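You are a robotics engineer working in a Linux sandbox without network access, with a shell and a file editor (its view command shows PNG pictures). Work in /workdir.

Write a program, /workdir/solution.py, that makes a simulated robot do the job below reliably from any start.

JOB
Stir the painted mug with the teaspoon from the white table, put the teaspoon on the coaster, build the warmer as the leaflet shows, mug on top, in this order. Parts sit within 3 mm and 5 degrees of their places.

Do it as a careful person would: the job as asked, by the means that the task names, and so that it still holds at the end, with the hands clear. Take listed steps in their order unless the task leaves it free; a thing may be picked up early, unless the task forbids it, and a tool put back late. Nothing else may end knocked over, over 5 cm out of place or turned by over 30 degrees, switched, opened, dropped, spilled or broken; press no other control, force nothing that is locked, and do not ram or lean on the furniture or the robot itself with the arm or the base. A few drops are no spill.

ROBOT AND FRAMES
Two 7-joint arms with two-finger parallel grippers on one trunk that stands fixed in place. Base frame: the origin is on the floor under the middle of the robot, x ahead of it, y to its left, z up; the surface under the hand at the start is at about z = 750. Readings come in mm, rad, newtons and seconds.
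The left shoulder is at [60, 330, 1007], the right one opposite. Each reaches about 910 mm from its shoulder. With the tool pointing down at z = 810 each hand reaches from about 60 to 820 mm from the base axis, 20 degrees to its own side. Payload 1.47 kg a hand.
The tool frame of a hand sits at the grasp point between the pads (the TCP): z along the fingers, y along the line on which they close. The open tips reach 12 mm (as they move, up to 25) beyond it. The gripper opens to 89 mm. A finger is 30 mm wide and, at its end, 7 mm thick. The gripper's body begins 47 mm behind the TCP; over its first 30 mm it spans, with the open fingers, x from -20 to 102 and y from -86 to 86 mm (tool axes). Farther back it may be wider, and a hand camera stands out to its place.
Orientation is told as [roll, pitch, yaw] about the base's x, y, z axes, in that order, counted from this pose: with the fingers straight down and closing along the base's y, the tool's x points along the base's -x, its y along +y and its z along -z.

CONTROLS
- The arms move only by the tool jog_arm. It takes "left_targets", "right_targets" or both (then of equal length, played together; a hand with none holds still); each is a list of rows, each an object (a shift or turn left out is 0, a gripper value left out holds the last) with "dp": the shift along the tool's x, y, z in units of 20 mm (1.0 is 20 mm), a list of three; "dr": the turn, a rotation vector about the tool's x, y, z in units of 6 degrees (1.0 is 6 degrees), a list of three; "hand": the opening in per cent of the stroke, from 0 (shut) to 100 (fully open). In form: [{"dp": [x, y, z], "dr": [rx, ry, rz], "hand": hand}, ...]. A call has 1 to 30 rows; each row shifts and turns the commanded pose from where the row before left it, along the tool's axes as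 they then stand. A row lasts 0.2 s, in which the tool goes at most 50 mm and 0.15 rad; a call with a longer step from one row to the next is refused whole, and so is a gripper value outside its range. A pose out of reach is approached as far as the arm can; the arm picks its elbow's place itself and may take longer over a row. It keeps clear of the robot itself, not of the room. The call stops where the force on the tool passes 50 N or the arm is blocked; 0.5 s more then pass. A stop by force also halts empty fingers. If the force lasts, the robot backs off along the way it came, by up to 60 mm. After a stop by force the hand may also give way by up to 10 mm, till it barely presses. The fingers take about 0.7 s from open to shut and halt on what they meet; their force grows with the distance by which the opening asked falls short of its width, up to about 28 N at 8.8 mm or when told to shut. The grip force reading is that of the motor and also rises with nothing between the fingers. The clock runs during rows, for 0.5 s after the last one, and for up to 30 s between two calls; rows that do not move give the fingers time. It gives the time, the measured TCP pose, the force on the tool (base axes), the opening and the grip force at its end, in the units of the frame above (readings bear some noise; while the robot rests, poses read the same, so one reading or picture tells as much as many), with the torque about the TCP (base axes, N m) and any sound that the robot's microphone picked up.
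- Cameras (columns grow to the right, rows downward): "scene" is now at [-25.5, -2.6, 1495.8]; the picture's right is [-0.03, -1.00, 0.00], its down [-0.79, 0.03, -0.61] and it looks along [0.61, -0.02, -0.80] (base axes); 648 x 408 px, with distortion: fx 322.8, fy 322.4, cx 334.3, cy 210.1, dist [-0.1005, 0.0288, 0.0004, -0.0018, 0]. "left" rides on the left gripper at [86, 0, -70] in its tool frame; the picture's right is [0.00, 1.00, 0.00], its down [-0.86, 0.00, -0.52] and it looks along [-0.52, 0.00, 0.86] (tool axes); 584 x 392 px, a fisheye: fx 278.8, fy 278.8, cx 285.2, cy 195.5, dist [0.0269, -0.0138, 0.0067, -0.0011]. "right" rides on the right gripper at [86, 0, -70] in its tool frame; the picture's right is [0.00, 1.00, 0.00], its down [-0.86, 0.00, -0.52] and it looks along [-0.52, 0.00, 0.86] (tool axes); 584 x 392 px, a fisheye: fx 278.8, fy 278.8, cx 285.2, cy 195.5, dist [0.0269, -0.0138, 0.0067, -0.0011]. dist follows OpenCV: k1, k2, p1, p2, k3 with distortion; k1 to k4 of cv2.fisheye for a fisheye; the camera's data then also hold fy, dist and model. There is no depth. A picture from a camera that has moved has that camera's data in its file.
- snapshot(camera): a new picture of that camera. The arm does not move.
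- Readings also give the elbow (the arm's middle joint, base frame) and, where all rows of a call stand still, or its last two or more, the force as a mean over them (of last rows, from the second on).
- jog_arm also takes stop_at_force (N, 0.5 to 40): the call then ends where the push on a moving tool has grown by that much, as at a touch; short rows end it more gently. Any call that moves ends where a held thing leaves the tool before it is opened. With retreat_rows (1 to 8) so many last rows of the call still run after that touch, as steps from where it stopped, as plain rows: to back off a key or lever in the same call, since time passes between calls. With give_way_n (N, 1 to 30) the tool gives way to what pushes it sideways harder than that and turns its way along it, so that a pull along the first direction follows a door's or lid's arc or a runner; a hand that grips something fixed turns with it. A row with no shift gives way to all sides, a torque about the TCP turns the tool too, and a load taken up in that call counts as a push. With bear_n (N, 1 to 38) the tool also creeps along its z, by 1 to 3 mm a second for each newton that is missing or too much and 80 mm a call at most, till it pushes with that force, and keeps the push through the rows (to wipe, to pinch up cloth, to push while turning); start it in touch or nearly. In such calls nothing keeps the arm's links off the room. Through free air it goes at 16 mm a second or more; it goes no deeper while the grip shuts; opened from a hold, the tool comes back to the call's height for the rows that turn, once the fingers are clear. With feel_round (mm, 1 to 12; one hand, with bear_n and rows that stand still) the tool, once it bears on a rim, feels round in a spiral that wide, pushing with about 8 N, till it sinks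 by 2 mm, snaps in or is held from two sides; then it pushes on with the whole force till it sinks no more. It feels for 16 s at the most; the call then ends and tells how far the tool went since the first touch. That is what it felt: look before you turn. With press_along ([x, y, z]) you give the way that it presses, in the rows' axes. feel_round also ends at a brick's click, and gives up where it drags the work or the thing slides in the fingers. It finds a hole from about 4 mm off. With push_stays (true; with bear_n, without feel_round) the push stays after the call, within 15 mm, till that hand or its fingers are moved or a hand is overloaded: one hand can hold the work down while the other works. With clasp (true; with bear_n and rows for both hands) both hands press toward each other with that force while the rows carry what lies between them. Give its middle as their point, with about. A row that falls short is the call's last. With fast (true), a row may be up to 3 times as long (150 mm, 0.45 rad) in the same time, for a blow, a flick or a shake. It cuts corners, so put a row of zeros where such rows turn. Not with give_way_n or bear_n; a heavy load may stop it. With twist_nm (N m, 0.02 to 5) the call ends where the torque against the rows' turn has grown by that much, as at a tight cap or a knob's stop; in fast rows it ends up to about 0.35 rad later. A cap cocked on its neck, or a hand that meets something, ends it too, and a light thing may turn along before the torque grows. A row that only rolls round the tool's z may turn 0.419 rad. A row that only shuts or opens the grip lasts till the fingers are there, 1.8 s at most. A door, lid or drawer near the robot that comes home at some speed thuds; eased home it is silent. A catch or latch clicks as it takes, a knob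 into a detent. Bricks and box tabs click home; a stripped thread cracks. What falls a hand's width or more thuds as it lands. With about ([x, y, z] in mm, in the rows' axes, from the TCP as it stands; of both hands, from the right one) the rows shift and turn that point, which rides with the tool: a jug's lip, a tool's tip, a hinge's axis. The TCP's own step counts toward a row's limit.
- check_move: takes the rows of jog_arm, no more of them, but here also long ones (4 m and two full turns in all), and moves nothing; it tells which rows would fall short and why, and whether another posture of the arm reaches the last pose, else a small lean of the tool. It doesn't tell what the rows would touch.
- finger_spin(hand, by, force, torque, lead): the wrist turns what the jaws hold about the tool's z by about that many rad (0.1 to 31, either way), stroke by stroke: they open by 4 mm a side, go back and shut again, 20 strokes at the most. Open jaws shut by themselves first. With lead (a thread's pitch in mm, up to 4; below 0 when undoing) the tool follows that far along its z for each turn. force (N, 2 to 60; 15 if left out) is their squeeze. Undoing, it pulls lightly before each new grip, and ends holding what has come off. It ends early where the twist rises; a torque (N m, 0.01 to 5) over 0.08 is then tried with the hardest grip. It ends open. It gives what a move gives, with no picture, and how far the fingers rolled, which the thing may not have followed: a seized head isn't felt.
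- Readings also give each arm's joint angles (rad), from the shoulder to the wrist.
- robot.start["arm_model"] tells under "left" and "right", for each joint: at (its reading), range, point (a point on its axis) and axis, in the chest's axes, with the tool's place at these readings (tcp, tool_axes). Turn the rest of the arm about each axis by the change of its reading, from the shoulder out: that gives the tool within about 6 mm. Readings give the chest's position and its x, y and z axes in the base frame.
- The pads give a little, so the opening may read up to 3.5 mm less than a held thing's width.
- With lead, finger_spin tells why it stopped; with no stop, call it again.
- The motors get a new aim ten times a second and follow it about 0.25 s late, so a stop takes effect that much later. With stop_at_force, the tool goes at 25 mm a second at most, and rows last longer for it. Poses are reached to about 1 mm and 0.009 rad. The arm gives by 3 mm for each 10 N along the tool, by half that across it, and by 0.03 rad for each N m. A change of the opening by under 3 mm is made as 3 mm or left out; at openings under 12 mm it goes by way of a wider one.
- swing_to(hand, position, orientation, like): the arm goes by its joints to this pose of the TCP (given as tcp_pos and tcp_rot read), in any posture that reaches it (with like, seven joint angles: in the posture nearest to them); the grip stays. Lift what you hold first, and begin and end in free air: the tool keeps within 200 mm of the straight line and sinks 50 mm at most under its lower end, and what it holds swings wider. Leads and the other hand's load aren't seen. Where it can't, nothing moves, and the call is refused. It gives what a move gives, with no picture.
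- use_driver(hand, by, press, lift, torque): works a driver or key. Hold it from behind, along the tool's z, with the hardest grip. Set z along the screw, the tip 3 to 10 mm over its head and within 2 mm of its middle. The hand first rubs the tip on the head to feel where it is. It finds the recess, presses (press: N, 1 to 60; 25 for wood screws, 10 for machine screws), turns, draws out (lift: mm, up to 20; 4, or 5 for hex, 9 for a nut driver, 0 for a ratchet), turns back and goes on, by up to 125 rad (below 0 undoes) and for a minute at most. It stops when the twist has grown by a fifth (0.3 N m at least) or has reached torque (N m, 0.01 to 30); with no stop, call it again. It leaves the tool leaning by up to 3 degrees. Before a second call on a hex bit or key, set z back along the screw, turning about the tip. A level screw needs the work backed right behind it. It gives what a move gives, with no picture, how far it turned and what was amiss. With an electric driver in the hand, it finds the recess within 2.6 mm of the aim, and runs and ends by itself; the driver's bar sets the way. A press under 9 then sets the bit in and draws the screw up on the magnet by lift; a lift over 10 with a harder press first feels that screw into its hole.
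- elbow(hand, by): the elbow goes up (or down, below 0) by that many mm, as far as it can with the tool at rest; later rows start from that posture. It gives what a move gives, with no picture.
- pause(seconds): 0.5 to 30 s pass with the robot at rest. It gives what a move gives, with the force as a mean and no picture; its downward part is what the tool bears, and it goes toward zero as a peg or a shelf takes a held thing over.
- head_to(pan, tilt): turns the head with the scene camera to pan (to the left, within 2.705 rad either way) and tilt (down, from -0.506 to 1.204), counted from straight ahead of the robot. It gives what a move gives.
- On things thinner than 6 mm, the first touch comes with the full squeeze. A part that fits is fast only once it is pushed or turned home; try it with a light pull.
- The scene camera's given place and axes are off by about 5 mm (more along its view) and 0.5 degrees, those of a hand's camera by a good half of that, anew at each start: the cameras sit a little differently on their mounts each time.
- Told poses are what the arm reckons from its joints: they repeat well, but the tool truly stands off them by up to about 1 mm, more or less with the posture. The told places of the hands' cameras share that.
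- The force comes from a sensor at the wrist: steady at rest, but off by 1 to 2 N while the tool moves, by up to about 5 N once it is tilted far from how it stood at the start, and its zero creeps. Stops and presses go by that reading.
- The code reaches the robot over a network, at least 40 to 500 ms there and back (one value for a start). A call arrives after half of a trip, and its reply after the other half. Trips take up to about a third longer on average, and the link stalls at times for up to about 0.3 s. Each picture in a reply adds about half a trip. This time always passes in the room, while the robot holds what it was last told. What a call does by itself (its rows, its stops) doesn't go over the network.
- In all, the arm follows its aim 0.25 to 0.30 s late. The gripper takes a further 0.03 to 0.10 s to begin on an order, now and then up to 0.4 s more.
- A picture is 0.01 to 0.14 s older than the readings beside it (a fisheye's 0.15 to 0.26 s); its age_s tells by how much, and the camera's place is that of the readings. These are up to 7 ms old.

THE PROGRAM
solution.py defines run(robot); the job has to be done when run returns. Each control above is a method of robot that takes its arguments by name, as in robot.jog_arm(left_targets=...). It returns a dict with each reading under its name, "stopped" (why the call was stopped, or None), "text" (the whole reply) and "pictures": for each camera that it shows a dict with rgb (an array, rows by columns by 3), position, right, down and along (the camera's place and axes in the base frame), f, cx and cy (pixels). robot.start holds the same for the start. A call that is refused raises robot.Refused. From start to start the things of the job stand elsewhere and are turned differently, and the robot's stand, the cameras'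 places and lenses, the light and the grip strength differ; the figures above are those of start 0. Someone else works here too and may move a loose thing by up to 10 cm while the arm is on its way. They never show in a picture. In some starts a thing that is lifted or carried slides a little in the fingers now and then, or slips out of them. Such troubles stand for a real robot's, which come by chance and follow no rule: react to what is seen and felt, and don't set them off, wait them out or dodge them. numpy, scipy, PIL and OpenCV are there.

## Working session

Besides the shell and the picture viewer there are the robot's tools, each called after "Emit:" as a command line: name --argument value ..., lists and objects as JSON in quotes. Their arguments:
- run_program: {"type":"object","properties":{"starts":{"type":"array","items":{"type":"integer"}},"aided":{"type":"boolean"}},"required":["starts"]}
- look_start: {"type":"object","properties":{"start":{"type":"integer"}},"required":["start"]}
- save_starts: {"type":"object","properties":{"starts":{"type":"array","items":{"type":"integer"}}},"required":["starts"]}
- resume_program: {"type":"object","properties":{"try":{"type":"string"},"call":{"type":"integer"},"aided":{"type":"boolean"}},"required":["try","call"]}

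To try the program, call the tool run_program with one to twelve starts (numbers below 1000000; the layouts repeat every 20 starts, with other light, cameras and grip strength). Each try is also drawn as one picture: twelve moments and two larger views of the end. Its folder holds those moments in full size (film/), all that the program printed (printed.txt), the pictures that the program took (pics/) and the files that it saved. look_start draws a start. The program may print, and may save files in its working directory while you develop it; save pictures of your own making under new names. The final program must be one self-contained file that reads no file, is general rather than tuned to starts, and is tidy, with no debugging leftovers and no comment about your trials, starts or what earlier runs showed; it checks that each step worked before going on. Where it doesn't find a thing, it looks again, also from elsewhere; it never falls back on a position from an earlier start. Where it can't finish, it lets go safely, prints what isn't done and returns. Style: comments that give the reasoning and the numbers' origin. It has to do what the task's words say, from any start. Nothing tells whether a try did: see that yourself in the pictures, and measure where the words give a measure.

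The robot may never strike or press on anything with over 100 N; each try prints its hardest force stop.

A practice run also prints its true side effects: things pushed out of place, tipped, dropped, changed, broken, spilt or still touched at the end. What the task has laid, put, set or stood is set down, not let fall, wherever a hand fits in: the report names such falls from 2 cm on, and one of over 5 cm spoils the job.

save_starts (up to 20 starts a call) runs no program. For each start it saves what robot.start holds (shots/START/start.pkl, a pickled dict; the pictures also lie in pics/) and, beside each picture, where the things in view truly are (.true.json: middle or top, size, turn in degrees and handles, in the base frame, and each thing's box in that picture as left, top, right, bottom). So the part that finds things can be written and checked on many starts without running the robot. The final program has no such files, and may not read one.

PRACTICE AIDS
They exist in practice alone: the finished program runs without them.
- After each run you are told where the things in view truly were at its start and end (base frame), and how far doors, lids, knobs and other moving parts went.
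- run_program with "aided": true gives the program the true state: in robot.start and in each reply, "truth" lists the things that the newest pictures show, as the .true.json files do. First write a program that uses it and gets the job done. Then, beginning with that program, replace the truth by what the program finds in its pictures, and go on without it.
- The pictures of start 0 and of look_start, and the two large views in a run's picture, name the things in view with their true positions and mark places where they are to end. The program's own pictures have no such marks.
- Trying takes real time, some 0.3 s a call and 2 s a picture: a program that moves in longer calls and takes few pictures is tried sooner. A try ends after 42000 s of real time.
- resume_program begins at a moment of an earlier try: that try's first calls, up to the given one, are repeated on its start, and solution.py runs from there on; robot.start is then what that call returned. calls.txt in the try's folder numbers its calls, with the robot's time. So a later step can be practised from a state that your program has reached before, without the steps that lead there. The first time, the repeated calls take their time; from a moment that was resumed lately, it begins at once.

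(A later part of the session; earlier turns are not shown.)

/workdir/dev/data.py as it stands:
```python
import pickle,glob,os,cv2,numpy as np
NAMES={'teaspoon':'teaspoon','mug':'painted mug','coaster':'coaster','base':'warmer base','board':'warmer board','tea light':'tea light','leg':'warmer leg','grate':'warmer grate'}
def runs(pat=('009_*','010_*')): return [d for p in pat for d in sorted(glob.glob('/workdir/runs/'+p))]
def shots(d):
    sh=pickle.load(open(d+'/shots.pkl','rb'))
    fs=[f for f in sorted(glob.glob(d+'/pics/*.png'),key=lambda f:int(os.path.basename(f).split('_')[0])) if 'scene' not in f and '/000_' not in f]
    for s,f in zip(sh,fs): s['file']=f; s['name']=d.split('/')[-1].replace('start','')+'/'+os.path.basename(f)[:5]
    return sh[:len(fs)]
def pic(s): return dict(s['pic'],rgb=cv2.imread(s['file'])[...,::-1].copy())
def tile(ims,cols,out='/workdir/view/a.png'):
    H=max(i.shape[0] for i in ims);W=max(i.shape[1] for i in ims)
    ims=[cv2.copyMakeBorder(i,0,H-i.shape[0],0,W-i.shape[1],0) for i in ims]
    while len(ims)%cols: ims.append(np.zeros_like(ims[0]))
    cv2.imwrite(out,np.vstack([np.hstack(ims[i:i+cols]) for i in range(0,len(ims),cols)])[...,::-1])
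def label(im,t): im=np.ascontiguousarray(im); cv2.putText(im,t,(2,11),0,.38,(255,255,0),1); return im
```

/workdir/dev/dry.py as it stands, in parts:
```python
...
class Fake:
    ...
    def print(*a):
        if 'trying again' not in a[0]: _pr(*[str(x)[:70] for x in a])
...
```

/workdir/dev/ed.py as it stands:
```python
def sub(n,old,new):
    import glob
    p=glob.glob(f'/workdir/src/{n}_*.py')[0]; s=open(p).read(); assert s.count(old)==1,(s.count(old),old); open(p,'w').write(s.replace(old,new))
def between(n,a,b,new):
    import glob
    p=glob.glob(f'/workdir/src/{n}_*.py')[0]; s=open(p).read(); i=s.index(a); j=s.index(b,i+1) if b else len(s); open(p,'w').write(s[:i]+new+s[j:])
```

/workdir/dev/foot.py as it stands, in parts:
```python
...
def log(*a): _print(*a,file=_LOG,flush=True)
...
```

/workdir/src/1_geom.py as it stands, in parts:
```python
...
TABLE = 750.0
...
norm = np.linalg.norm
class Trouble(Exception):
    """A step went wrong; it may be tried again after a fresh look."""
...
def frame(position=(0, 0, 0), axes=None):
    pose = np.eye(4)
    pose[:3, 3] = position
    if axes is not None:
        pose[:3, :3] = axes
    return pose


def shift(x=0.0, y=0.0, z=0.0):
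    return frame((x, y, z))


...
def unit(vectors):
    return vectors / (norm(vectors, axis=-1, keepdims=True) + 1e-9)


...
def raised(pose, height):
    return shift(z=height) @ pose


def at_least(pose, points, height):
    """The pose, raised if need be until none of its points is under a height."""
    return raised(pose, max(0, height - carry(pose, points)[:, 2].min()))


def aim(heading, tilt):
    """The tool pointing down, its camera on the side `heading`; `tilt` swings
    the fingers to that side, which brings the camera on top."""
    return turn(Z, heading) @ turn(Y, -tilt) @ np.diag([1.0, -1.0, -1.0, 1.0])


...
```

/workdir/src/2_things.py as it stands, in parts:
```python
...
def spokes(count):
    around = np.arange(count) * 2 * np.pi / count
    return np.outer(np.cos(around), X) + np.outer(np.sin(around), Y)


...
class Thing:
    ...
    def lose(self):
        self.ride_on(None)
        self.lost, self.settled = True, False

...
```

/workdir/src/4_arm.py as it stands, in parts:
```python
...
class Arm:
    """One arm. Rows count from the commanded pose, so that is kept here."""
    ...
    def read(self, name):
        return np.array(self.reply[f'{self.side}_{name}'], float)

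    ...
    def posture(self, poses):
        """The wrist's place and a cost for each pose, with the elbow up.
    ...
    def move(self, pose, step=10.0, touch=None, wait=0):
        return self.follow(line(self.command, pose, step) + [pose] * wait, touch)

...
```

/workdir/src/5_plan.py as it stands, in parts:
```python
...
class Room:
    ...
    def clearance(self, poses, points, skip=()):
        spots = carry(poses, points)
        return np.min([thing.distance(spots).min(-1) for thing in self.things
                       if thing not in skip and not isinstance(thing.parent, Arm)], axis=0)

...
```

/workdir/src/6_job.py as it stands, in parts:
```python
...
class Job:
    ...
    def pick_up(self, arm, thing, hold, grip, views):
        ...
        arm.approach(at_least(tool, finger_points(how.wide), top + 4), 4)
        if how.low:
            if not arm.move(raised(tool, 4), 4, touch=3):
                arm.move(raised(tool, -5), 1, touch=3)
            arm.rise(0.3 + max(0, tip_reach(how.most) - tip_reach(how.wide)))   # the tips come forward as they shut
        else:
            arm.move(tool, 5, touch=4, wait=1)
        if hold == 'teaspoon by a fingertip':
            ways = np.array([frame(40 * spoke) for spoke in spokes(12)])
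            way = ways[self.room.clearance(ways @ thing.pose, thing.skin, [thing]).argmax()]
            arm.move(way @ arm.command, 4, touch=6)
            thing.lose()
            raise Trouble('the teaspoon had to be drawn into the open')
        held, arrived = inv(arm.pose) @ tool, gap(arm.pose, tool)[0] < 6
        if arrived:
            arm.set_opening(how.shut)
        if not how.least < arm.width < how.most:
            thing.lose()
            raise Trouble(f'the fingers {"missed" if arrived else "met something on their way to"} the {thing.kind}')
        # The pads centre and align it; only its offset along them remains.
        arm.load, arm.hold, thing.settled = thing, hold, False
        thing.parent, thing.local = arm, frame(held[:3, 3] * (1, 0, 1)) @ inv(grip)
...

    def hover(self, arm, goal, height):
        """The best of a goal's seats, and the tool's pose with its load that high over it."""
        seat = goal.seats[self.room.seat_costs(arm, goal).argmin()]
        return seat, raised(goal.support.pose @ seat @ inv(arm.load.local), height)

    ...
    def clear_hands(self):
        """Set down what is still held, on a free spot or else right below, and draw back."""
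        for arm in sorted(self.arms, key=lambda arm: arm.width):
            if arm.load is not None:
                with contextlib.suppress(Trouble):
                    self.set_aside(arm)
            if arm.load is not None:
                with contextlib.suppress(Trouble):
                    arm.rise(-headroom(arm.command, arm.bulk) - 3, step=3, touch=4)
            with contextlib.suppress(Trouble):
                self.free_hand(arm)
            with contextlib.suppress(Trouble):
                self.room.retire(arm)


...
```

Emit:
run_program --starts '[172,173,174,175,176,177,178,179]' --aided true

```text
start 172: the program ran to its end; ended at 1504 s after 644 calls; force stops 0; side effects: none; picture: runs/025_start172/film.png
truly, at the start (base frame, mm): teaspoon middle [463.0, 116.0, 757.0], turned -64.0 degrees; painted mug middle [601.0, 96.0, 801.0], turned -150.0 degrees; coaster middle [566.0, -240.0, 753.0], turned 108.0 degrees; warmer base middle [633.0, -70.0, 759.0], turned -89.0 degrees; warmer leg middle [542.0, 297.0, 793.0], turned -90.0 degrees; warmer leg middle [582.0, 297.0, 793.0], turned -90.0 degrees; warmer leg middle [542.0, 261.0, 793.0], turned -90.0 degrees; warmer leg middle [582.0, 261.0, 793.0], turned -90.0 degrees; tea light middle [564.0, 219.0, 769.0], turned -90.0 degrees; warmer grate middle [675.0, 255.0, 775.0], turned -90.0 degrees; warmer board middle [630.0, 255.0, 762.0], turned -90.0 degrees; lid middle [735.0, 375.0, 849.0], turned -75.0 degrees
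truly, at the end (base frame, mm): teaspoon middle [429.0, -140.0, 757.0], turned -120.0 degrees; painted mug middle [601.0, 96.0, 801.0], turned -150.0 degrees; coaster middle [566.0, -240.0, 753.0], turned 108.0 degrees; warmer base middle [633.0, -69.0, 759.0], turned -89.0 degrees; warmer leg middle [542.0, 297.0, 793.0], turned -90.0 degrees; warmer leg middle [582.0, 297.0, 793.0], turned -90.0 degrees; warmer leg middle [542.0, 261.0, 793.0], turned -90.0 degrees; warmer leg middle [582.0, 260.0, 793.0], turned -92.0 degrees; tea light middle [564.0, 219.0, 769.0], turned -90.0 degrees; warmer grate middle [675.0, 255.0, 775.0], turned -90.0 degrees; kitchen scale middle [655.0, 600.0, 759.0], turned -87.0 degrees; napkin middle [661.0, -477.0, 752.0], its own corners [[589.0, -391.0, 751.0], [586.0, -403.0, 752.0], [594.0, -400.0, 753.0], [596.0, -400.0, 755.0]], 27% lying open
truly, parts that move: kitchen scale tare button slides from 0 (shut) to 2 (open) mm: -0 at the start, -0 to -0 on the way, -0 at the end; syrup bottle flip lid turns from 0 (shut) to 150 (open) degrees: -0 at the start, -0 to -0 on the way, -0 at the end

start 173: the program ran to its end; ended at 708 s after 409 calls; force stops 0; side effects: none; picture: runs/025_start173/film.png
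truly, at the start (base frame, mm): teaspoon middle [458.0, -211.0, 757.0], turned 170.0 degrees; painted mug middle [476.0, 27.0, 801.0], turned -116.0 degrees; coaster middle [597.0, -355.0, 753.0], turned 13.0 degrees; warmer base middle [698.0, -155.0, 759.0], turned -54.0 degrees; warmer leg middle [592.0, 147.0, 793.0], turned -90.0 degrees; warmer leg middle [632.0, 147.0, 793.0], turned -90.0 degrees; warmer leg middle [592.0, 111.0, 793.0], turned -90.0 degrees; warmer leg middle [632.0, 111.0, 793.0], turned -90.0 degrees; tea light middle [628.0, 51.0, 769.0], turned -15.0 degrees; warmer grate middle [725.0, 105.0, 775.0], turned -90.0 degrees
truly, at the end (base frame, mm): teaspoon middle [749.0, -120.0, 757.0], turned -52.0 degrees; painted mug middle [476.0, 27.0, 801.0], turned -116.0 degrees; coaster middle [597.0, -355.0, 753.0], turned 13.0 degrees; warmer base middle [693.0, -157.0, 759.0], turned -57.0 degrees; warmer leg middle [592.0, 147.0, 793.0], turned -90.0 degrees; warmer leg middle [632.0, 147.0, 793.0], turned -90.0 degrees; warmer leg middle [592.0, 111.0, 793.0], turned -90.0 degrees; warmer leg middle [632.0, 111.0, 793.0], turned -90.0 degrees; tea light middle [628.0, 51.0, 769.0], turned -15.0 degrees; warmer grate middle [725.0, 105.0, 775.0], turned -90.0 degrees; warmer leaflet middle [910.0, -285.0, 883.0], turned -93.0 degrees; small dish middle [825.0, -10.0, 763.0], turned -90.0 degrees; lid middle [1030.0, -35.0, 844.0], turned -80.0 degrees; spice jar middle [1030.0, -35.0, 800.0], turned -80.0 degrees; syrup bottle flip lid middle [1025.0, 70.0, 921.0], turned to -0.0 degrees (shut 0.0, open 150.0); warmer board middle [680.0, 105.0, 762.0], turned -90.0 degrees
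truly, parts that move: kitchen scale tare button slides from 0 (shut) to 2 (open) mm: -0 at the start, -0 to -0 on the way, -0 at the end; syrup bottle flip lid turns from 0 (shut) to 150 (open) degrees: -0 at the start, -0 to -0 on the way, -0 at the end

start 174: the program crashed; ended at 829 s after 443 calls; force stops 0; side effects: none; picture: runs/025_start174/film.png
truly, at the start (base frame, mm): teaspoon middle [576.0, 52.0, 757.0], turned 86.0 degrees; painted mug middle [721.0, 29.0, 801.0], turned -69.0 degrees; coaster middle [739.0, -345.0, 753.0], turned -114.0 degrees; warmer base middle [668.0, -159.0, 759.0], turned 5.0 degrees; warmer leg middle [618.0, 248.0, 793.0], turned -91.0 degrees; warmer leg middle [658.0, 247.0, 793.0], turned -91.0 degrees; warmer leg middle [617.0, 212.0, 793.0], turned -91.0 degrees; warmer leg middle [657.0, 211.0, 793.0], turned -91.0 degrees; tea light middle [639.0, 169.0, 769.0], turned -91.0 degrees; warmer grate middle [750.0, 204.0, 775.0], turned -91.0 degrees
truly, at the end (base frame, mm): teaspoon middle [431.0, 137.0, 758.0], turned -60.0 degrees; painted mug middle [721.0, 29.0, 801.0], turned -69.0 degrees; coaster middle [739.0, -345.0, 753.0], turned -114.0 degrees; warmer base middle [668.0, -157.0, 759.0], turned 5.0 degrees; warmer leg middle [618.0, 248.0, 793.0], turned -91.0 degrees; warmer leg middle [658.0, 247.0, 793.0], turned -91.0 degrees; warmer leg middle [617.0, 212.0, 793.0], turned -91.0 degrees; warmer leg middle [657.0, 211.0, 793.0], turned -91.0 degrees; tea light middle [639.0, 169.0, 769.0], turned -91.0 degrees; warmer grate middle [750.0, 204.0, 775.0], turned -91.0 degrees; kitchen scale tare button middle [672.0, 490.0, 769.0], slid to -0.0 (shut 0.0, open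 2.0)
truly, parts that move: kitchen scale tare button slides from 0 (shut) to 2 (open) mm: -0 at the start, -0 to -0 on the way, -0 at the end
Traceback (most recent call last):
  File "solution.py", line 1798, in <lambda>
    new=lambda *a,**k:f(old,*a,**k)
                      ~^^^^^^^^^^^^
  File "solution.py", line 1857, in _
    try: old(robot); log('END')
         ~~~^^^^^^^
  File "solution.py", line 1772, in run
    job.persist(step)
    ~~~~~~~~~~~^^^^^^
  File "solution.py", line 1745, in persist
    return step()
  File "solution.py", line 1889, in <lambda>
    for _ in range(8): yield lambda:_drop(s)
                                    ~~~~~^^^
  File "solution.py", line 1896, in _drop
    _drop0(s); s.missed[:]=(['teaspoon']+MAKESHIFTS['teaspoon'])[:{1:2,2:3}.get(_K[0]%4,0)]
    ~~~~~~^^^
  File "solution.py", line 1884, in _drop
    s.room.travel(arm,T[ok][0]); a=arm.load; arm.load=None; arm.set_opening(20); arm.rise(15); arm.load=a; _K[0]+=1; _SP[0]=None; log('INJECT',_K[0],on.kind)
                      ~~~~~^^^
IndexError: index 0 is out of bounds for axis 0 with size 0

start 175: the program ran to its end; ended at 1604 s after 652 calls; force stops 0; side effects: none; picture: runs/025_start175/film.png
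truly, at the start (base frame, mm): teaspoon middle [637.0, -176.0, 757.0], turned 13.0 degrees; painted mug middle [545.0, 91.0, 801.0], turned 8.0 degrees; coaster middle [627.0, -309.0, 753.0], turned 161.0 degrees; warmer base middle [647.0, -43.0, 759.0], turned -75.0 degrees; warmer leg middle [542.0, 297.0, 793.0], turned -90.0 degrees; warmer leg middle [582.0, 297.0, 793.0], turned -90.0 degrees; warmer leg middle [542.0, 261.0, 793.0], turned -90.0 degrees; warmer leg middle [582.0, 261.0, 793.0], turned -90.0 degrees; tea light middle [533.0, 223.0, 769.0], turned -90.0 degrees; warmer grate middle [675.0, 255.0, 775.0], turned -90.0 degrees; warmer board middle [630.0, 255.0, 762.0], turned -90.0 degrees
truly, at the end (base frame, mm): teaspoon middle [431.0, -210.0, 757.0], turned 120.0 degrees; painted mug middle [545.0, 91.0, 801.0], turned 8.0 degrees; coaster middle [627.0, -309.0, 753.0], turned 161.0 degrees; warmer base middle [647.0, -43.0, 759.0], turned -75.0 degrees; warmer leg middle [542.0, 297.0, 793.0], turned -90.0 degrees; warmer leg middle [582.0, 297.0, 793.0], turned -90.0 degrees; warmer leg middle [542.0, 261.0, 793.0], turned -90.0 degrees; warmer leg middle [582.0, 261.0, 793.0], turned -90.0 degrees; tea light middle [533.0, 223.0, 769.0], turned -90.0 degrees; warmer grate middle [675.0, 255.0, 775.0], turned -90.0 degrees; kitchen scale tare button middle [572.0, 540.0, 769.0], slid to -0.0 (shut 0.0, open 2.0); kitchen scale middle [655.0, 600.0, 759.0], turned -87.0 degrees; napkin middle [661.0, -477.0, 752.0], its own corners [[589.0, -391.0, 751.0], [586.0, -403.0, 752.0], [594.0, -400.0, 753.0], [596.0, -400.0, 755.0]], 27% lying open
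truly, parts that move: kitchen scale tare button slides from 0 (shut) to 2 (open) mm: -0 at the start, -0 to -0 on the way, -0 at the end; syrup bottle flip lid turns from 0 (shut) to 150 (open) degrees: -0 at the start, -0 to -0 on the way, -0 at the end

start 176: the program ran to its end; ended at 1371 s after 579 calls; force stops 0; side effects: none; picture: runs/025_start176/film.png
truly, at the start (base frame, mm): teaspoon middle [489.0, 76.0, 757.0], turned -95.0 degrees; painted mug middle [547.0, 359.0, 801.0], turned 34.0 degrees; coaster middle [609.0, -324.0, 753.0], turned -62.0 degrees; warmer base middle [600.0, -98.0, 759.0], turned 93.0 degrees; warmer leg middle [542.0, 247.0, 793.0], turned -90.0 degrees; warmer leg middle [582.0, 247.0, 793.0], turned -90.0 degrees; warmer leg middle [542.0, 211.0, 793.0], turned -90.0 degrees; warmer leg middle [582.0, 211.0, 793.0], turned -90.0 degrees; tea light middle [564.0, 169.0, 769.0], turned -90.0 degrees; warmer grate middle [675.0, 205.0, 775.0], turned -90.0 degrees
truly, at the end (base frame, mm): teaspoon middle [431.0, -211.0, 757.0], turned 120.0 degrees; painted mug middle [547.0, 359.0, 801.0], turned 34.0 degrees; coaster middle [609.0, -324.0, 753.0], turned -62.0 degrees; warmer base middle [600.0, -98.0, 759.0], turned 93.0 degrees; warmer leg middle [542.0, 247.0, 793.0], turned -90.0 degrees; warmer leg middle [582.0, 247.0, 793.0], turned -90.0 degrees; warmer leg middle [542.0, 211.0, 793.0], turned -90.0 degrees; warmer leg middle [582.0, 211.0, 793.0], turned -90.0 degrees; tea light middle [564.0, 169.0, 769.0], turned -90.0 degrees; warmer grate middle [675.0, 205.0, 775.0], turned -90.0 degrees; kitchen scale middle [655.0, 550.0, 759.0], turned -87.0 degrees; napkin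 middle [661.0, -526.0, 752.0], its own corners [[589.0, -441.0, 751.0], [586.0, -453.0, 752.0], [594.0, -450.0, 753.0], [596.0, -449.0, 755.0]], 27% lying open
truly, parts that move: kitchen scale tare button slides from 0 (shut) to 2 (open) mm: -0 at the start, -0 to -0 on the way, -0 at the end; syrup bottle flip lid turns from 0 (shut) to 150 (open) degrees: -0 at the start, -0 to -0 on the way, -0 at the end

start 177: the program ran to its end; ended at 1299 s after 644 calls; force stops 0; side effects: none; picture: runs/025_start177/film.png
truly, at the start (base frame, mm): teaspoon middle [456.0, -193.0, 757.0], turned -165.0 degrees; painted mug middle [692.0, 32.0, 801.0], turned -61.0 degrees; coaster middle [487.0, 51.0, 753.0], turned -69.0 degrees; warmer base middle [677.0, -161.0, 759.0], turned -120.0 degrees; warmer leg middle [592.0, 247.0, 793.0], turned -90.0 degrees; warmer leg middle [632.0, 247.0, 793.0], turned -90.0 degrees; warmer leg middle [592.0, 211.0, 793.0], turned -90.0 degrees; warmer leg middle [632.0, 211.0, 793.0], turned -90.0 degrees; tea light middle [629.0, 139.0, 767.0], turned -116.0 degrees; warmer grate middle [725.0, 205.0, 775.0], turned -90.0 degrees
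truly, at the end (base frame, mm): teaspoon middle [433.0, -210.0, 757.0], turned -1.0 degrees; painted mug middle [692.0, 32.0, 801.0], turned -61.0 degrees; coaster middle [491.0, 52.0, 753.0], turned -69.0 degrees; warmer base middle [678.0, -161.0, 759.0], turned -121.0 degrees; warmer leg middle [592.0, 247.0, 793.0], turned -90.0 degrees; warmer leg middle [632.0, 247.0, 793.0], turned -90.0 degrees; warmer leg middle [592.0, 211.0, 793.0], turned -90.0 degrees; warmer leg middle [632.0, 211.0, 793.0], turned -90.0 degrees; tea light middle [629.0, 139.0, 767.0], turned -116.0 degrees; warmer grate middle [725.0, 205.0, 775.0], turned -90.0 degrees; kitchen scale tare button middle [622.0, 490.0, 769.0], slid to -0.0 (shut 0.0, open 2.0)
truly, parts that move: kitchen scale tare button slides from 0 (shut) to 2 (open) mm: -0 at the start, -0 to -0 on the way, -0 at the end; syrup bottle flip lid turns from 0 (shut) to 150 (open) degrees: -0 at the start, -0 to -0 on the way, -0 at the end

start 178: the program ran to its end; ended at 1066 s after 544 calls; force stops 0; side effects: none; picture: runs/025_start178/film.png
truly, at the start (base frame, mm): teaspoon middle [347.0, -8.0, 757.0], turned 88.0 degrees; painted mug middle [552.0, 152.0, 801.0], turned -92.0 degrees; coaster middle [482.0, -237.0, 753.0], turned -96.0 degrees; warmer base middle [516.0, 2.0, 759.0], turned -92.0 degrees; warmer leg middle [492.0, 347.0, 793.0], turned -90.0 degrees; warmer leg middle [532.0, 347.0, 793.0], turned -90.0 degrees; warmer leg middle [492.0, 311.0, 793.0], turned -90.0 degrees; warmer leg middle [532.0, 311.0, 793.0], turned -90.0 degrees; tea light middle [467.0, 264.0, 767.0], turned -44.0 degrees; warmer grate middle [625.0, 305.0, 775.0], turned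 -90.0 degrees; warmer board middle [580.0, 305.0, 762.0], turned -90.0 degrees
truly, at the end (base frame, mm): teaspoon middle [432.0, -137.0, 757.0], turned 31.0 degrees; painted mug middle [552.0, 152.0, 801.0], turned -92.0 degrees; coaster middle [412.0, -235.0, 753.0], turned -96.0 degrees; warmer base middle [517.0, 2.0, 759.0], turned -92.0 degrees; warmer leg middle [492.0, 347.0, 793.0], turned -90.0 degrees; warmer leg middle [532.0, 347.0, 793.0], turned -90.0 degrees; warmer leg middle [492.0, 311.0, 793.0], turned -90.0 degrees; warmer leg middle [532.0, 311.0, 793.0], turned -90.0 degrees; tea light middle [467.0, 264.0, 767.0], turned -44.0 degrees; warmer grate middle [625.0, 305.0, 775.0], turned -90.0 degrees; kitchen scale tare button middle [522.0, 590.0, 769.0], slid to -0.0 (shut 0.0, open 2.0); kitchen scale middle [605.0, 650.0, 759.0], turned -87.0 degrees; lid middle [685.0, 425.0, 849.0], turned -75.0 degrees; napkin middle [611.0, -427.0, 752.0], its own corners [[539.0, -341.0, 751.0], [536.0, -353.0, 752.0], [544.0, -350.0, 753.0], [546.0, -350.0, 755.0]], 27% lying open
truly, parts that move: kitchen scale tare button slides from 0 (shut) to 2 (open) mm: -0 at the start, -0 to -0 on the way, -0 at the end; syrup bottle flip lid turns from 0 (shut) to 150 (open) degrees: -0 at the start, -0 to -0 on the way, -0 at the end

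start 179: the program ran to its end; ended at 1420 s after 713 calls; force stops 0; side effects: none; picture: runs/025_start179/film.png
truly, at the start (base frame, mm): teaspoon middle [654.0, 115.0, 757.0], turned -112.0 degrees; painted mug middle [424.0, 70.0, 801.0], turned 126.0 degrees; coaster middle [599.0, -253.0, 753.0], turned 145.0 degrees; warmer base middle [570.0, -38.0, 759.0], turned -83.0 degrees; warmer leg middle [542.0, 347.0, 793.0], turned -90.0 degrees; warmer leg middle [582.0, 347.0, 793.0], turned -90.0 degrees; warmer leg middle [542.0, 311.0, 793.0], turned -90.0 degrees; warmer leg middle [582.0, 311.0, 793.0], turned -90.0 degrees; tea light middle [517.0, 255.0, 767.0], turned 153.0 degrees; warmer grate middle [675.0, 305.0, 775.0], turned -90.0 degrees
truly, at the end (base frame, mm): teaspoon middle [430.0, 69.0, 757.0], turned 60.0 degrees; painted mug middle [413.0, -201.0, 801.0], turned 150.0 degrees; coaster middle [599.0, -253.0, 753.0], turned 145.0 degrees; warmer base middle [568.0, -35.0, 759.0], turned -83.0 degrees; warmer leg middle [542.0, 347.0, 793.0], turned -90.0 degrees; warmer leg middle [582.0, 347.0, 793.0], turned -90.0 degrees; warmer leg middle [542.0, 311.0, 793.0], turned -90.0 degrees; warmer leg middle [582.0, 311.0, 793.0], turned -90.0 degrees; tea light middle [517.0, 255.0, 767.0], turned 153.0 degrees; warmer grate middle [675.0, 305.0, 775.0], turned -90.0 degrees; kitchen scale middle [655.0, 650.0, 759.0], turned -87.0 degrees
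truly, parts that move: kitchen scale tare button slides from 0 (shut) to 2 (open) mm: -0 at the start, -0 to -0 on the way, -0 at the end; syrup bottle flip lid turns from 0 (shut) to 150 (open) degrees: -0 at the start, -0 to -0 on the way, -0 at the end
```

```bash
cd /workdir && cat old/src_023/*.py > solution.py; dev/D 025
```

```text
172: <n> held8.1 OK
  1 base: <bowl> held28.3 <n> held8.1 OK
  2 base: <aside> !the teaspoon had to be d <free> held3.6 <n> <n> held8.1 OK
  3 base: <n> held7.2 OK
  4 base: <free> held9.2 <n> <n> held8.1 OK
  5 base: <bowl> held27.9 !slipped <n> held6.8 OK !slipped <n> held7.5 OK
  6 mug: <free> held9.2 <n> <n> held8.1 OK
  7 base: <free> held9.2 <n> <n> !moved <n> <n> held8.1 OK
  8 base: <free> held9.2 <n> <n> held8.1 OK
173: <n> held8.0 OK
  1 base: <aside> !the teaspoon had to be d <bowl> !missed <free> held6.5 <n> held2.5 OK
  2 base: <aside> !the teaspoon had to be d <free> held6.0 <n> held8.0 OK
  3 base: <aside> !short <aside> !the right arm is stuck;  <aside> !short <aside> !short <aside> !short <aside> !short !room !Stopped
174: <n> held7.9 OK
  1 base: <bowl> held27.9 <n> held7.9 OK
  2 base: <aside> !the teaspoon had to be d <n> held6.8 OK
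  3 base: <free> !missed <aside> !short <free> held9.2 <n> <n> held8.4 OK
  4 base: <free> held9.2 <n> held7.9 OK
  5 base: <bowl> held28.4 <n> held7.9 OK !no way OK CRASH
175: <n> held8.0 OK
  1 base: <bowl> held28.5 <n> held8.0 OK
  2 base: <aside> !the teaspoon had to be d <n> !missed <bowl> held28.5 <n> held8.0 OK
  3 base: <free> held9.2 <n> <n> held8.0 OK
  4 base: <free> held9.2 <n> <n> held8.0 OK
  5 base: <bowl> held28.5 <n> held6.8 OK
  6 base: <aside> !the teaspoon had to be d <free> held4.8 <n> held8.0 OK
  7 base: <free> held9.2 <n> <n> held8.0 OK
  8 base: <free> held5.5 <n> held8.0 OK
176: <n> held8.1 OK
  1 base: <bowl> held28.4 <n> held8.1 OK
  2 base: <aside> !the teaspoon had to be d <free> held5.2 <n> <n> held8.1 OK
  3 base: <n> held7.2 OK
  4 tea: <n> held6.7 OK
  5 tea: <bowl> held28.4 !slipped <aside> held6.7 <n> held8.1 OK
  6 base: <aside> !the teaspoon had to be d <n> held6.7 OK
  7 base: <free> held5.2 <n> held8.1 OK
  8 base: <free> held9.3 !slipped <n> held8.1 OK
177: <n> held8.0 OK
  1 base: <bowl> held27.9 <n> <n> held8.0 OK
  2 base: <aside> !the teaspoon had to be d <free> held6.3 <n> held8.0 OK
  3 base: <n> held7.1 OK
  4 coaster: <free> held6.3 <n> held8.0 OK
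  5 coaster: <bowl> held28.3 <n> held8.0 OK
  6 coaster: <aside> !the teaspoon had to be d <free> held6.7 <n> held8.0 OK
  7 base: <free> held9.2 <n> held6.7 OK
  8 coaster: <n> !missed <free> held6.3 <n> held8.0 OK
178: <n> held8.1 OK !slipped <n> held8.1 OK
  1 coaster: <bowl> held28.1 !slipped <n> held8.1 OK
  2 base: <free> held9.2 <n> <n> held8.1 OK
  3 tea: <free> held7.3 <n> held8.1 OK
  4 base: <free> held2.7 <n> held2.7 OK
  5 base: <bowl> held28.1 !slipped <n> held2.7 OK
  6 board: <n> held2.7 OK
  7 base: <free> held9.2 <n> <n> held8.1 OK
  8 base: <n> held7.3 OK
179: <n> held8.0 OK
  1 base: <bowl> held28.0 <n> held8.0 OK
  2 base: <aside> !the teaspoon had to be d <free> !missed <bowl> held28.4 <n> held8.0 OK
  3 base: <mug> held79.9 !room <bowl> !moved <bowl> <bowl> held28.0 <n> held8.0 OK
  4 base: <free> held5.6 <n> held8.0 OK
  5 coaster: <bowl> held28.4 <n> held8.0 OK
  6 base: <aside> !the teaspoon had to be d <free> held6.9 <n> held8.0 OK
  7 base: <free> held6.9 <n> held8.0 OK
  8 base: <free> held6.0 <n> held8.0 OK
```

```bash
cd /workdir && sed -n '/^INJECT 3/,$p' runs/025_start173/log.txt | grep -v "snap\|None$" | cut -c1-215 | head -70
```

```text
INJECT 3 base
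   . 251 820 499.5 r 1 [ 733.  -102.   848.8] h -56 t 25 F [-0.3 -0.1  0.1] w 0.0 j [ 28  55  -5  58 -23  65  91]
   . 252 821 500.6 r 1 [ 733.  -101.9  848.8] h -56 t 25 F [-0.4  0.   0.2] w 14.0 j [ 28  55  -5  58 -23  65  91]
   . 253 823 501.8 r 3 [ 732.9 -101.2  878.2] h -56 t 25 F [-0.4 -0.1 -0.5] w 14.0 j [ 28  53  -5  56 -23  69  89]
   . 254 824 503.2 r 1 [ 732.9 -101.1  878.9] h -56 t 25 F [-0.4  0.  -0.2] w 88.5 j [ 28  53  -5  56 -23  69  89]
   . 256 827 505.5 r 6 [692.3 -76.8 863.1] h -41 t 24 F [-0.2 -0.2  0.3] w 88.5 j [ 29  41  -2  79 -27  53  84]
   . 259 831 509.4 r 13 [ 673.9 -177.2  972.9] h 34 t 24 F [-0.3  0.4 -1.4] w 88.5 j [-16  18  30 104   0  37 -22]
   . 262 837 514.0 r 17 [626.8 -19.7 918.2] h -41 t 48 F [-0.9  0.3  0.2] w 88.5 j [ 43  34   0  88 -55  65 111]
LOC teaspoon 3 views 96 guesses first 0.46 best 0.64 share 0.87 [ 752.  -114.8  749.7] moved 21.7 13.6 err [-1.   0.2 -1.3] tilt 0/23 dyaw 1.4 3.4s
PLAN teaspoon by a fingertip table right -52 36 0.1s
   . 265 857 525.1 r 7 [691.6 -70.9 845.3] h -37 t 24 F [-0.5  0.1 -0.3] w 88.5 j [ 23  42   7  81 -35  52  85]
   . 268 861 529.7 r 17 [ 718.4 -161.4  859. ] h 53 t 12 F [ 0.4  0.2 -0.7] w 88.5 j [-15  48  40  79 -26  54 -27]
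   . 271 867 535.0 r 20 [621.6 -18.4 900.4] h -36 t 48 F [-0.2  0.5  0.3] w 88.5 j [ 43  33   0  93 -58  59 113]
LOC teaspoon 3 views 18 guesses first 0.57 best 0.57 share 0.86 [ 751.9 -115.1  749.6] moved 0.3 0.2 err [-1.1 -0.1 -1.4] tilt 0/23 dyaw 1.2 1.0s
   . 273 881 542.4 r 1 [621.7 -18.6 900.3] h -37 t 48 F [-0.2  0.5  0.2] w 0.0 j [ 42  33   0  93 -58  59 113]
   . 275 884 545.5 r 12 [ 777.4 -149.4  798.8] h -52 t 36 F [-0.4 -0.1  0. ] w 0.0 j [ 24  62  -1  56 -41  58  96]
   . 277 886 546.7 r 2 [ 777.  -146.8  794.6] h -52 t 36 F [-0.6  0.2  0. ] w 0.0 j [ 24  63  -1  55 -41  59  96]
   . 278 887 547.7 r 2 [ 777.5 -147.9  795.8] h -51 t 36 F [-0.4  0.1  0.1] w 0.0 j [ 23  62  -1  56 -41  58  96]
   . 279 888 548.8 r 2 [ 776.7 -146.7  794. ] h -52 t 36 F [-0.5  0.1  0.1] w 0.0 j [ 24  63  -1  56 -41  58  97]
   . 280 889 549.8 r 2 [ 777.3 -147.4  786.4] h -52 t 36 F [-0.6  0.1  0.3] w 0.0 j [ 24  64  -1  56 -41  58  97]
   . 281 891 551.3 r 9 [ 777.4 -146.9  783.8] h -52 t 36 F [-0.4  0.1  0.3] w 0.0 j [ 24  64  -1  55 -41  58  97] stopped in row 5 (right hand): touch
   . 282 892 552.1 r 1 [ 777.6 -146.9  784.2] h -52 t 36 F [-0.5  0.2  0.3] w 0.0 j [ 24  64  -1  55 -41  58  97]
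   . 283 895 554.7 r 10 [ 803.6 -132.5  786. ] h -52 t 36 F [-0.5 -0.2  0.3] w 0.0 j [ 27  82 -12  24 -25  68  86]
   . 284 897 556.1 r 4 [ 803.7 -132.3  786. ] h -52 t 36 F [-0.4  0.   0.1] w 0.0 j [ 27  83 -12  22 -25  69  86]
   . 285 898 557.2 r elbow [ 803.7 -132.3  786. ] h -52 t 36 F [-0.4  0.1  0.2] w 0.0 j [ 27  83 -12  22 -25  69  86]
   . 286 899 558.5 r 4 [ 802.5 -132.4  783.9] h -52 t 36 F [-0.5  0.1 -0.1] w 0.0 j [ 26  84 -12  21 -25  69  85]
   . 287 900 559.9 r 4 [ 802.5 -132.4  783.9] h -52 t 36 F [-0.4  0.3 -0.2] w 0.0 j [ 26  83 -12  23 -25  69  85]
PRINT the right arm fell short; trying again
   . 288 901 560.9 r 1 [ 802.6 -132.3  784.9] h -52 t 36 F [-2.2 -0.5  2.2] w 13.5 j [ 27  83 -12  22 -25  69  86]
   . 289 902 562.1 r 3 [ 802.9 -132.5  813.5] h -52 t 36 F [-0.6  0.2  0.1] w 14.0 j [ 28  78 -14  27 -22  68  84]
   . 290 904 563.6 r 1 [ 803.  -132.5  813.9] h -52 t 36 F [-0.5  0.2  0.2] w 88.8 j [ 28  78 -14  27 -23  68  84]
PLAN teaspoon by a fingertip table right -52 36 0.1s
   . 291 check (row 1: the arm is stretched; short by 10.0 mm and 0.0 rad; another posture of the arm reaches the last pose)
   . 292 check (row 1: the arm is stretched; short by 10.0 mm and 0.0 rad; another posture of the arm reaches the last pose)
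   . 293 check (row 2: the arm is stretched; short by 59.0 mm and 0.0 rad; another posture of the arm reaches the last pose)
   . 294 check (row 2: the arm is stretched; short by 59.0 mm and 0.0 rad; another posture of the arm reaches the last pose)
   . 295 check (row 1: the arm is stretched; short by 10.0 mm and 0.0 rad; another posture of the arm reaches the last pose)
   . 296 check (row 1: the arm is stretched; short by 10.0 mm and 0.0 rad; another posture of the arm reaches the last pose)
   . 297 check (row 2: the arm is stretched; short by 58.0 mm and 0.0 rad; another posture of the arm reaches the last pose)
   . 298 check (row 7: joint 7 at its end (1 is at the shoulder); short by 12.0 mm and 0.262 rad; another posture of the arm reaches the last pose)
   . 299 check (row 1: the arm is stretched; short by 10.0 mm and 0.0 rad; another posture of the arm reaches the last pose)
   . 300 check (row 2: the arm is stretched; short by 59.0 mm and 0.0 rad; another posture of the arm reaches the last pose)
   . 301 check (row 2: the arm is stretched; short by 79.0 mm and 0.244 rad; another posture of the arm reaches the last pose)
   . 302 check (row 1: the arm is stretched; short by 11.0 mm and 0.0 rad; another posture of the arm reaches the last pose)
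   . 303 check (row 2: the arm is stretched; short by 59.0 mm and 0.0 rad; another posture of the arm reaches the last pose)
   . 304 check (row 2: the arm is stretched; short by 59.0 mm and 0.0 rad; another posture of the arm reaches the last pose)
   . 305 check (row 2: the arm is stretched; short by 30.0 mm and 0.0 rad; another posture of the arm reaches the last pose)
   . 306 check (row 1: the arm is stretched; short by 10.0 mm and 0.0 rad; another posture of the arm reaches the last pose)
   . 307 check (row 1: the arm is stretched; short by 10.0 mm and 0.0 rad; another posture of the arm reaches the last pose)
   . 308 check (row 1: the arm is stretched; short by 10.0 mm and 0.0 rad; another posture of the arm reaches the last pose)
   . 309 check (row 2: the arm is stretched; short by 36.0 mm and 0.035 rad; another posture of the arm reaches the last pose)
   . 310 check (row 1: the arm is stretched; short by 10.0 mm and 0.0 rad; another posture of the arm reaches the last pose)
   . 311 check (row 1: the arm is stretched; short by 23.0 mm and 0.017 rad; another posture of the arm reaches the last pose)
   . 312 check (row 2: the arm is stretched; short by 30.0 mm and 0.0 rad; another posture of the arm reaches the last pose)
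   . 313 check (row 1: the arm is stretched; short by 10.0 mm and 0.0 rad; another posture of the arm reaches the last pose)
   . 314 check (row 1: the arm is stretched; short by 55.0 mm and 0.0 rad; another posture of the arm reaches the last pose)
   . 315 923 568.8 r 11 [ 801.8 -132.8  872.5] h -52 t 36 F [-0.7 -0.1  0.3] w 88.8 j [ 28  75 -15  23 -21  74  81]
   . 316 924 570.2 r 4 [ 801.7 -132.7  872.2] h -52 t 36 F [-0.7 -0.2  0.2] w 88.8 j [ 28  75 -15  24 -21  74  81]
   . 317 925 571.3 r elbow [ 801.7 -132.7  872.2] h -52 t 36 F [-0.7 -0.2  0.2] w 88.8 j [ 28  75 -15  24 -21  74  81]
   . 318 927 572.7 r 11 [ 801.  -133.2  882.8] h -52 t 36 F [-0.6  0.2  0. ] w 88.8 j [ 28  75 -20  22 -16  75  79]
   . 319 928 574.2 r 4 [ 801.  -133.2  882.7] h -52 t 36 F [-0.5  0.2  0.1] w 88.8 j [ 28  75 -20  22 -16  75  79]
PRINT the right arm is stuck; trying again
PLAN teaspoon by a fingertip table right -52 36 0.1s
   . 320 check (row 1: the arm is stretched; short by 34.0 mm and 0.0 rad; another posture of the arm reaches the last pose)
   . 321 check (row 1: the arm is stretched; short by 34.0 mm and 0.0 rad; another posture of the arm reaches the last pose)
   . 323 931 576.6 r 29 [ 798.8 -134.5  906.1] h -52 t 36 F [-0.7 -0.1 -0.1] w 88.8 j [ 30  72 -27  25 -10  75  77]
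   . 324 933 578.0 r 4 [ 798.8 -134.5  906.1] h -52 t 36 F [-0.5  0.2  0. ] w 88.8 j [ 30  72 -27  25 -10  75  77]
   . 325 934 579.0 r elbow [ 798.6 -134.3  906.3] h -52 t 36 F [-0.5  0.3  0. ] w 88.8 j [ 31  71 -26  27 -10  74  77]
   . 326 940 586.0 r 30 [ 694.  -109.8  858.3] h -7 t 12 F [-0.3  0.1 -0.9] w 88.8 j [ 35  39 -19  85   9  47  23]
   . 329 945 589.6 r 12 [618.8 -18.8 899.1] h -36 t 48 F [-0.8  0.5  0. ] w 88.8 j [ 85  47 -56  98 -14  42  90]
```

```bash
cd /workdir && grep -B7 "PRINT.*fell short\|PRINT.*no way" runs/025_start174/log.txt | cut -c1-215; grep -c "fell short\|no way\|stuck" runs/02[0-5]_*/printed.txt runs/02[45]*/log.txt | grep -v ":0"
```

```text
   . 236 760 477.7 r 9 [ 740.  -183.5  784.2] h -74 t 36 F [-0.2 -0.2  1.4] w 0.0 j [ 52  84 -73  56  40  70  83] stopped in row 7 (right hand): touch
   . 237 761 478.6 r 1 [ 740.  -183.5  784.2] h -74 t 36 F [-0.4  0.   1. ] w 0.0 j [ 52  84 -73  56  40  70  83]
   . 238 765 481.1 r 10 [ 772.6 -183.9  784.8] h -74 t 36 F [-0.5  0.3  0.8] w 0.0 j [ 33  89 -72  22  37  81  91]
   . 239 767 482.6 r 4 [ 772.6 -184.5  784.8] h -74 t 36 F [-0.4  0.   0.8] w 0.0 j [ 33  89 -72  22  37  81  91]
   . 240 768 483.7 r elbow [ 772.4 -184.6  784.6] h -74 t 36 F [-0.2 -0.2  0.7] w 0.0 j [ 34  88 -70  25  35  80  91]
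   . 241 769 485.0 r 4 [ 769.7 -183.8  784.5] h -74 t 36 F [-0.3  0.3  0.5] w 0.0 j [ 34  88 -69  23  33  81  91]
   . 242 771 486.5 r 4 [ 769.7 -183.7  784.5] h -74 t 36 F [-0.4  0.3  0.4] w 0.0 j [ 34  88 -69  23  33  81  91]
PRINT the right arm fell short; trying again
--
   . 427 check (row 20: the arm is stretched; short by 52.0 mm and 0.0 rad; no clear posture reaches the last pose from here; it does with the tool turned by [0.14, 
   . 428 check (row 23: the arm is stretched; short by 51.0 mm and 0.0 rad; no clear posture reaches the last pose from here; it does with the tool turned by [0.14, 
   . 429 check (row 6: joint 7 at its end (1 is at the shoulder); short by 8.0 mm and 0.279 rad; no clear posture reaches the last pose from here; it does with the t
   . 430 check (row 8: joint 7 at its end (1 is at the shoulder); short by 12.0 mm and 0.419 rad; no clear posture reaches the last pose from here; it does with the 
   . 431 check (row 8: the arm is stretched; short by 6.0 mm and 0.052 rad; no clear posture reaches the last pose from here; it does with the tool turned by [0.14, 
   . 432 check (row 10: the arm is stretched; short by 29.0 mm and 0.367 rad; no clear posture reaches the last pose from here; it does with the tool turned by [0.14
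   . 433 check (row 7: joint 7 at its end (1 is at the shoulder); short by 15.0 mm and 0.524 rad; no clear posture reaches the last pose from here; it does with the 
PRINT the right arm finds no way; trying again
runs/020_start126/printed.txt:1
runs/023_start151/printed.txt:1
runs/025_start173/log.txt:7
runs/025_start174/log.txt:2
```

```bash
cd /workdir && python3 - <<'E'
exec(open('dev/ed.py').read())
sub(6,"""            ways = np.array([frame(40 * spoke) for spoke in spokes(12)])
            way = ways[self.room.clearance(ways @ thing.pose, thing.skin, [thing]).argmax()]
            arm.move(way @ arm.command, 4, touch=6)
            thing.lose()
            raise Trouble('the teaspoon had to be drawn into the open')
""","""            self.draw_out(arm, thing)
""")
sub(6,"""    def hover(self, arm, goal, height):""","""    def draw_out(self, arm, thing):
        \"\"\"Drag what lies under the fingertips to where it has more room, within easy reach.\"\"\"
        ways = np.array([frame(length * spoke) for length in (20, 40) for spoke in spokes(12)])
        awkward = 10 * arm.posture(raised(ways @ arm.command, 90))[1]
        way = ways[np.argmax(self.room.clearance(ways @ thing.pose, thing.skin, [thing]) - awkward)]
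        thing.lose()
        arm.move(way @ arm.command, 4, touch=6)
        raise Trouble(f'the {thing.kind} had to be drawn into the open')

    def hover(self, arm, goal, height):""")
sub(5,"""            with contextlib.suppress(Trouble):
                arm.move(at_least(arm.command, arm.bulk, TABLE + 300), 25)
""","""            nearer = frame(100 * unit((arm.shoulder - arm.command[:3, 3]) * (1, 1, 0))) @ arm.command
            with contextlib.suppress(Trouble):      # a stretched arm can't go straight up
                arm.move(at_least(nearer, arm.bulk, TABLE + 300), 25, touch=6)
""")
E
cat > /tmp/p1.py <<'E'
exec(open('/workdir/dev/vt.py').read())
a=Arm.__new__(Arm); a.shoulder=np.array([60,-330,1007.]); a.balked=[]
for p,h,t in (((777.6,-146.9,784),-52,36),((803.6,-132.5,786),-52,36),((740,-183.5,784),-74,36),((772.6,-183.9,784),-74,36)):
    P=(shift(*p)@aim(h,t))[None]; w,c=a.posture(P); print(norm(w-a.shoulder),c,a.posture(raised(P,90))[1])
E
python3 /tmp/p1.py; sed -n '/^INJECT 3/,$p' runs/025_start173/log.txt | grep "^LOC\|^PLAN\|^PRINT\|^MISS" | uniq | cut -c1-170 | tail -22
```

```text
623.8498831567356 [1.78] [1.87]
650.6629627933094 [349.68] [358.64]
628.0291069933653 [2.06] [2.31]
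655.7622531422022 [372.06] [387.37]
PRINT the right arm fell short; trying again
PLAN teaspoon mug None
PLAN teaspoon table None
PLAN teaspoon where it is free table None
PLAN teaspoon by its bowl table None
PLAN teaspoon by a fingertip table right -52 36 0.1s
PRINT the right arm fell short; trying again
PLAN teaspoon mug None
PLAN teaspoon table None
PLAN teaspoon where it is free table None
PLAN teaspoon by its bowl table None
PLAN teaspoon by a fingertip table right -52 36 0.1s
LOC teaspoon 3 views 18 guesses first 0.77 best 0.77 share 0.90 [ 752.4 -115.8  748.4] moved 1.5 1.5 err [-1.3  1.3 -1.6] tilt 3/13 dyaw 1.2 1.0s
LOC teaspoon 1 views 0 guesses first 0.80 best 0.80 share 0.18 [ 752.9 -116.7  748.3] moved 1.0 0.4 err [-0.7  0.4 -1.7] tilt 3/13 dyaw 0.9 0.0s
PRINT the right arm fell short; trying again
PLAN teaspoon mug None
PLAN teaspoon table None
PLAN teaspoon where it is free table None
PLAN teaspoon by its bowl table None
PLAN teaspoon by a fingertip table None
PRINT no hand had the reach and the room for the teaspoon; trying again
PRINT Stopped: the right arm fell short. Not done: leg 1, leg 2, leg 3, leg 4, the grate, the mug on top, the last check.
```

View /workdir/runs/025_start173/film.png

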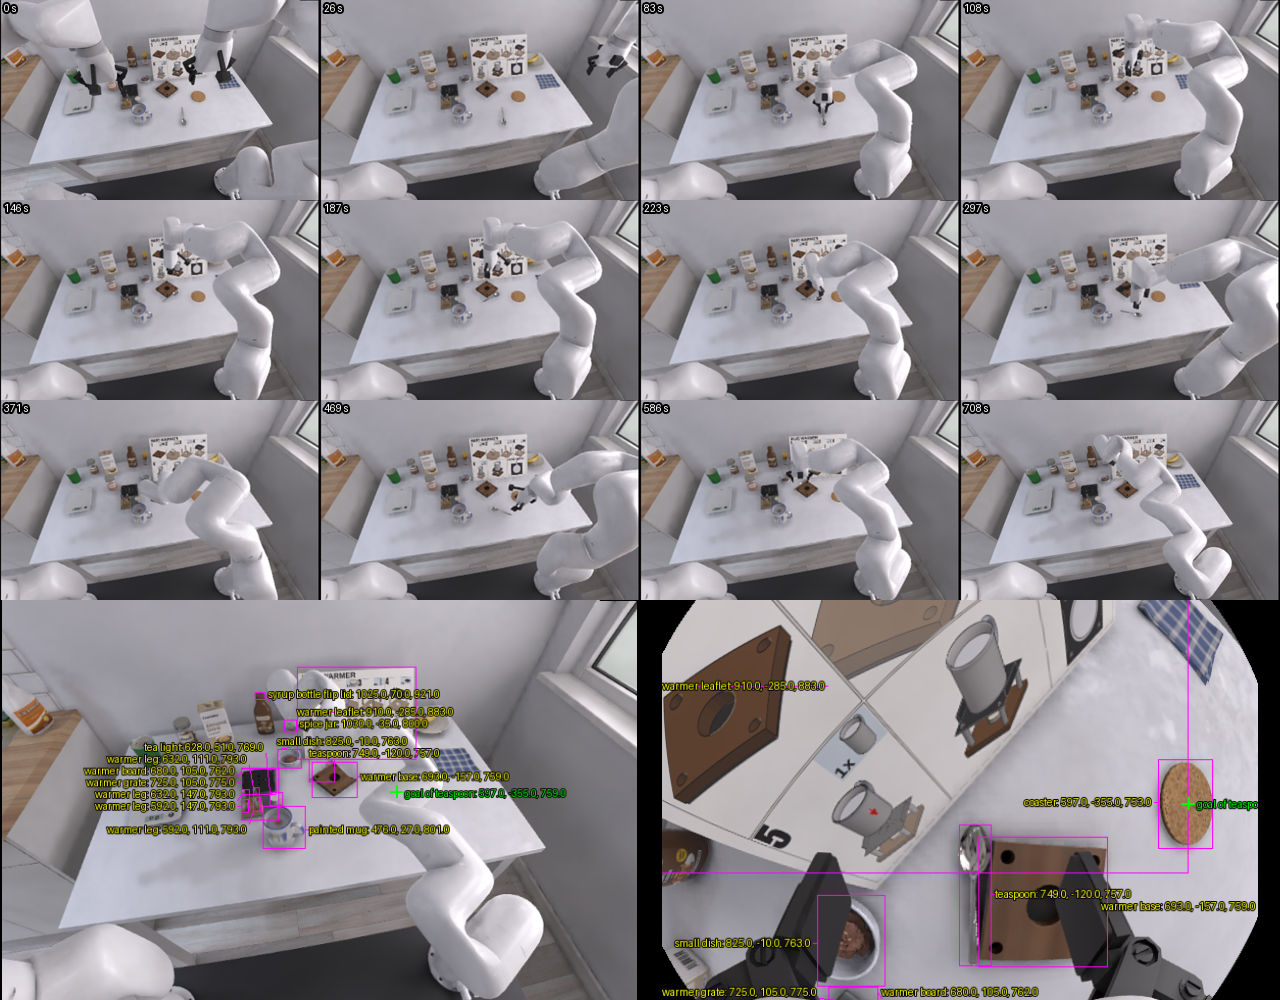

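```bash
cd /workdir; python3 - <<'E'
import glob,re
for f in sorted(glob.glob('runs/025_*/log.txt')):
    L=open(f).read().split('\n')
    for i,l in enumerate(L):
        if 'drawn into' in l:
            before=[x for x in L[:i] if x.startswith('LOC teaspoon')][-1]; after=[x for x in L[i:] if x.startswith('LOC teaspoon')][0]
            print(f[14:17],re.search(r'tilt \S+',before)[0],'z',re.search(r'share \S+ \[.*?(\S+) ?\]',before)[1],re.search(r'moved \S+ \S+',after)[0],'|',' '.join(re.search(r'\[.*?\]',x)[0] for x in L[i-3:i]),re.search(r'F \[.*?\]',L[i-2])[0],'touch' in L[i-1])
E
```

```text
172 tilt 6/14 z 764.8 moved 6.5 17.5 | [643.5 -87.3 801.1] [643.5 -87.3 801.2] [ 642.6 -127.7  802.7] F [ 0.2  0.9 -0.8] False
173 tilt 1/7 z 751.5 moved 10.5 6.5 | [ 642.9 -197.9  783.5] [ 642.9 -198.   783.6] [ 608.3 -218.1  784. ] F [-0.4 -0.1  0. ] False
173 tilt 10/11 z 761.9 moved 9.6 8.7 | [ 591.4 -106.6  783.5] [ 591.5 -106.7  783.6] [ 556.2 -127.1  783.8] F [-0.7  0.6  0.3] False
174 tilt 14/20 z 762.1 moved 3.3 10.2 | [ 645.  -191.8  800.9] [ 644.7 -192.3  801.2] [ 624.3 -227.1  801.1] F [-0.5  0.1  1. ] False
175 tilt 16/11 z 759.5 moved 6.4 4.7 | [656.5  53.3 783.2] [656.4  53.3 783.2] [636.1  87.9 783.5] F [-0.7  0.   0.2] False
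175 tilt 9/11 z 759.7 moved 10.4 15.2 | [ 640.  -138.   784.7] [ 640.  -138.   784.7] [ 604.7 -158.3  785.3] F [-0.8  0.8  0.4] False
176 tilt 10/12 z 761.5 moved 18.6 21.7 | [517.2 -37.1 784.5] [517.2 -37.1 784.5] [476.8 -36.5 784.8] F [-0.7  0.1 -0.4] False
176 tilt 10/11 z 759.9 moved 25.4 18.1 | [ 621.1 -197.6  784.6] [ 621.1 -197.6  784.6] [ 620.9 -237.8  786.1] F [-0.3 -0.2 -1.1] False
177 tilt 12/14 z 767.2 moved 6.4 16.1 | [ 722.  -154.1  801.7] [ 722.1 -154.   801.8] [ 756.1 -134.2  800.8] F [0.1 0.1 0.4] False
177 tilt 4/4 z 754.6 moved 26.4 9.1 | [418.4  84.1 783.7] [418.4  84.1 783.7] [384.3  64.4 783.8] F [ 0.3  0.3 -0.2] False
179 tilt 15/20 z 762.8 moved 3.7 8.8 | [522.9 -13.7 801.1] [523.  -13.6 801.1] [482.3 -13.9 802.2] F [-0.2 -0.3  0.2] False
179 tilt 14/13 z 766.6 moved 1.6 14.2 | [539.4 -51.1 801.6] [539.4 -51.1 801.6] [519.6 -85.  802. ] F [ 0.3 -0.3  0.3] False
```

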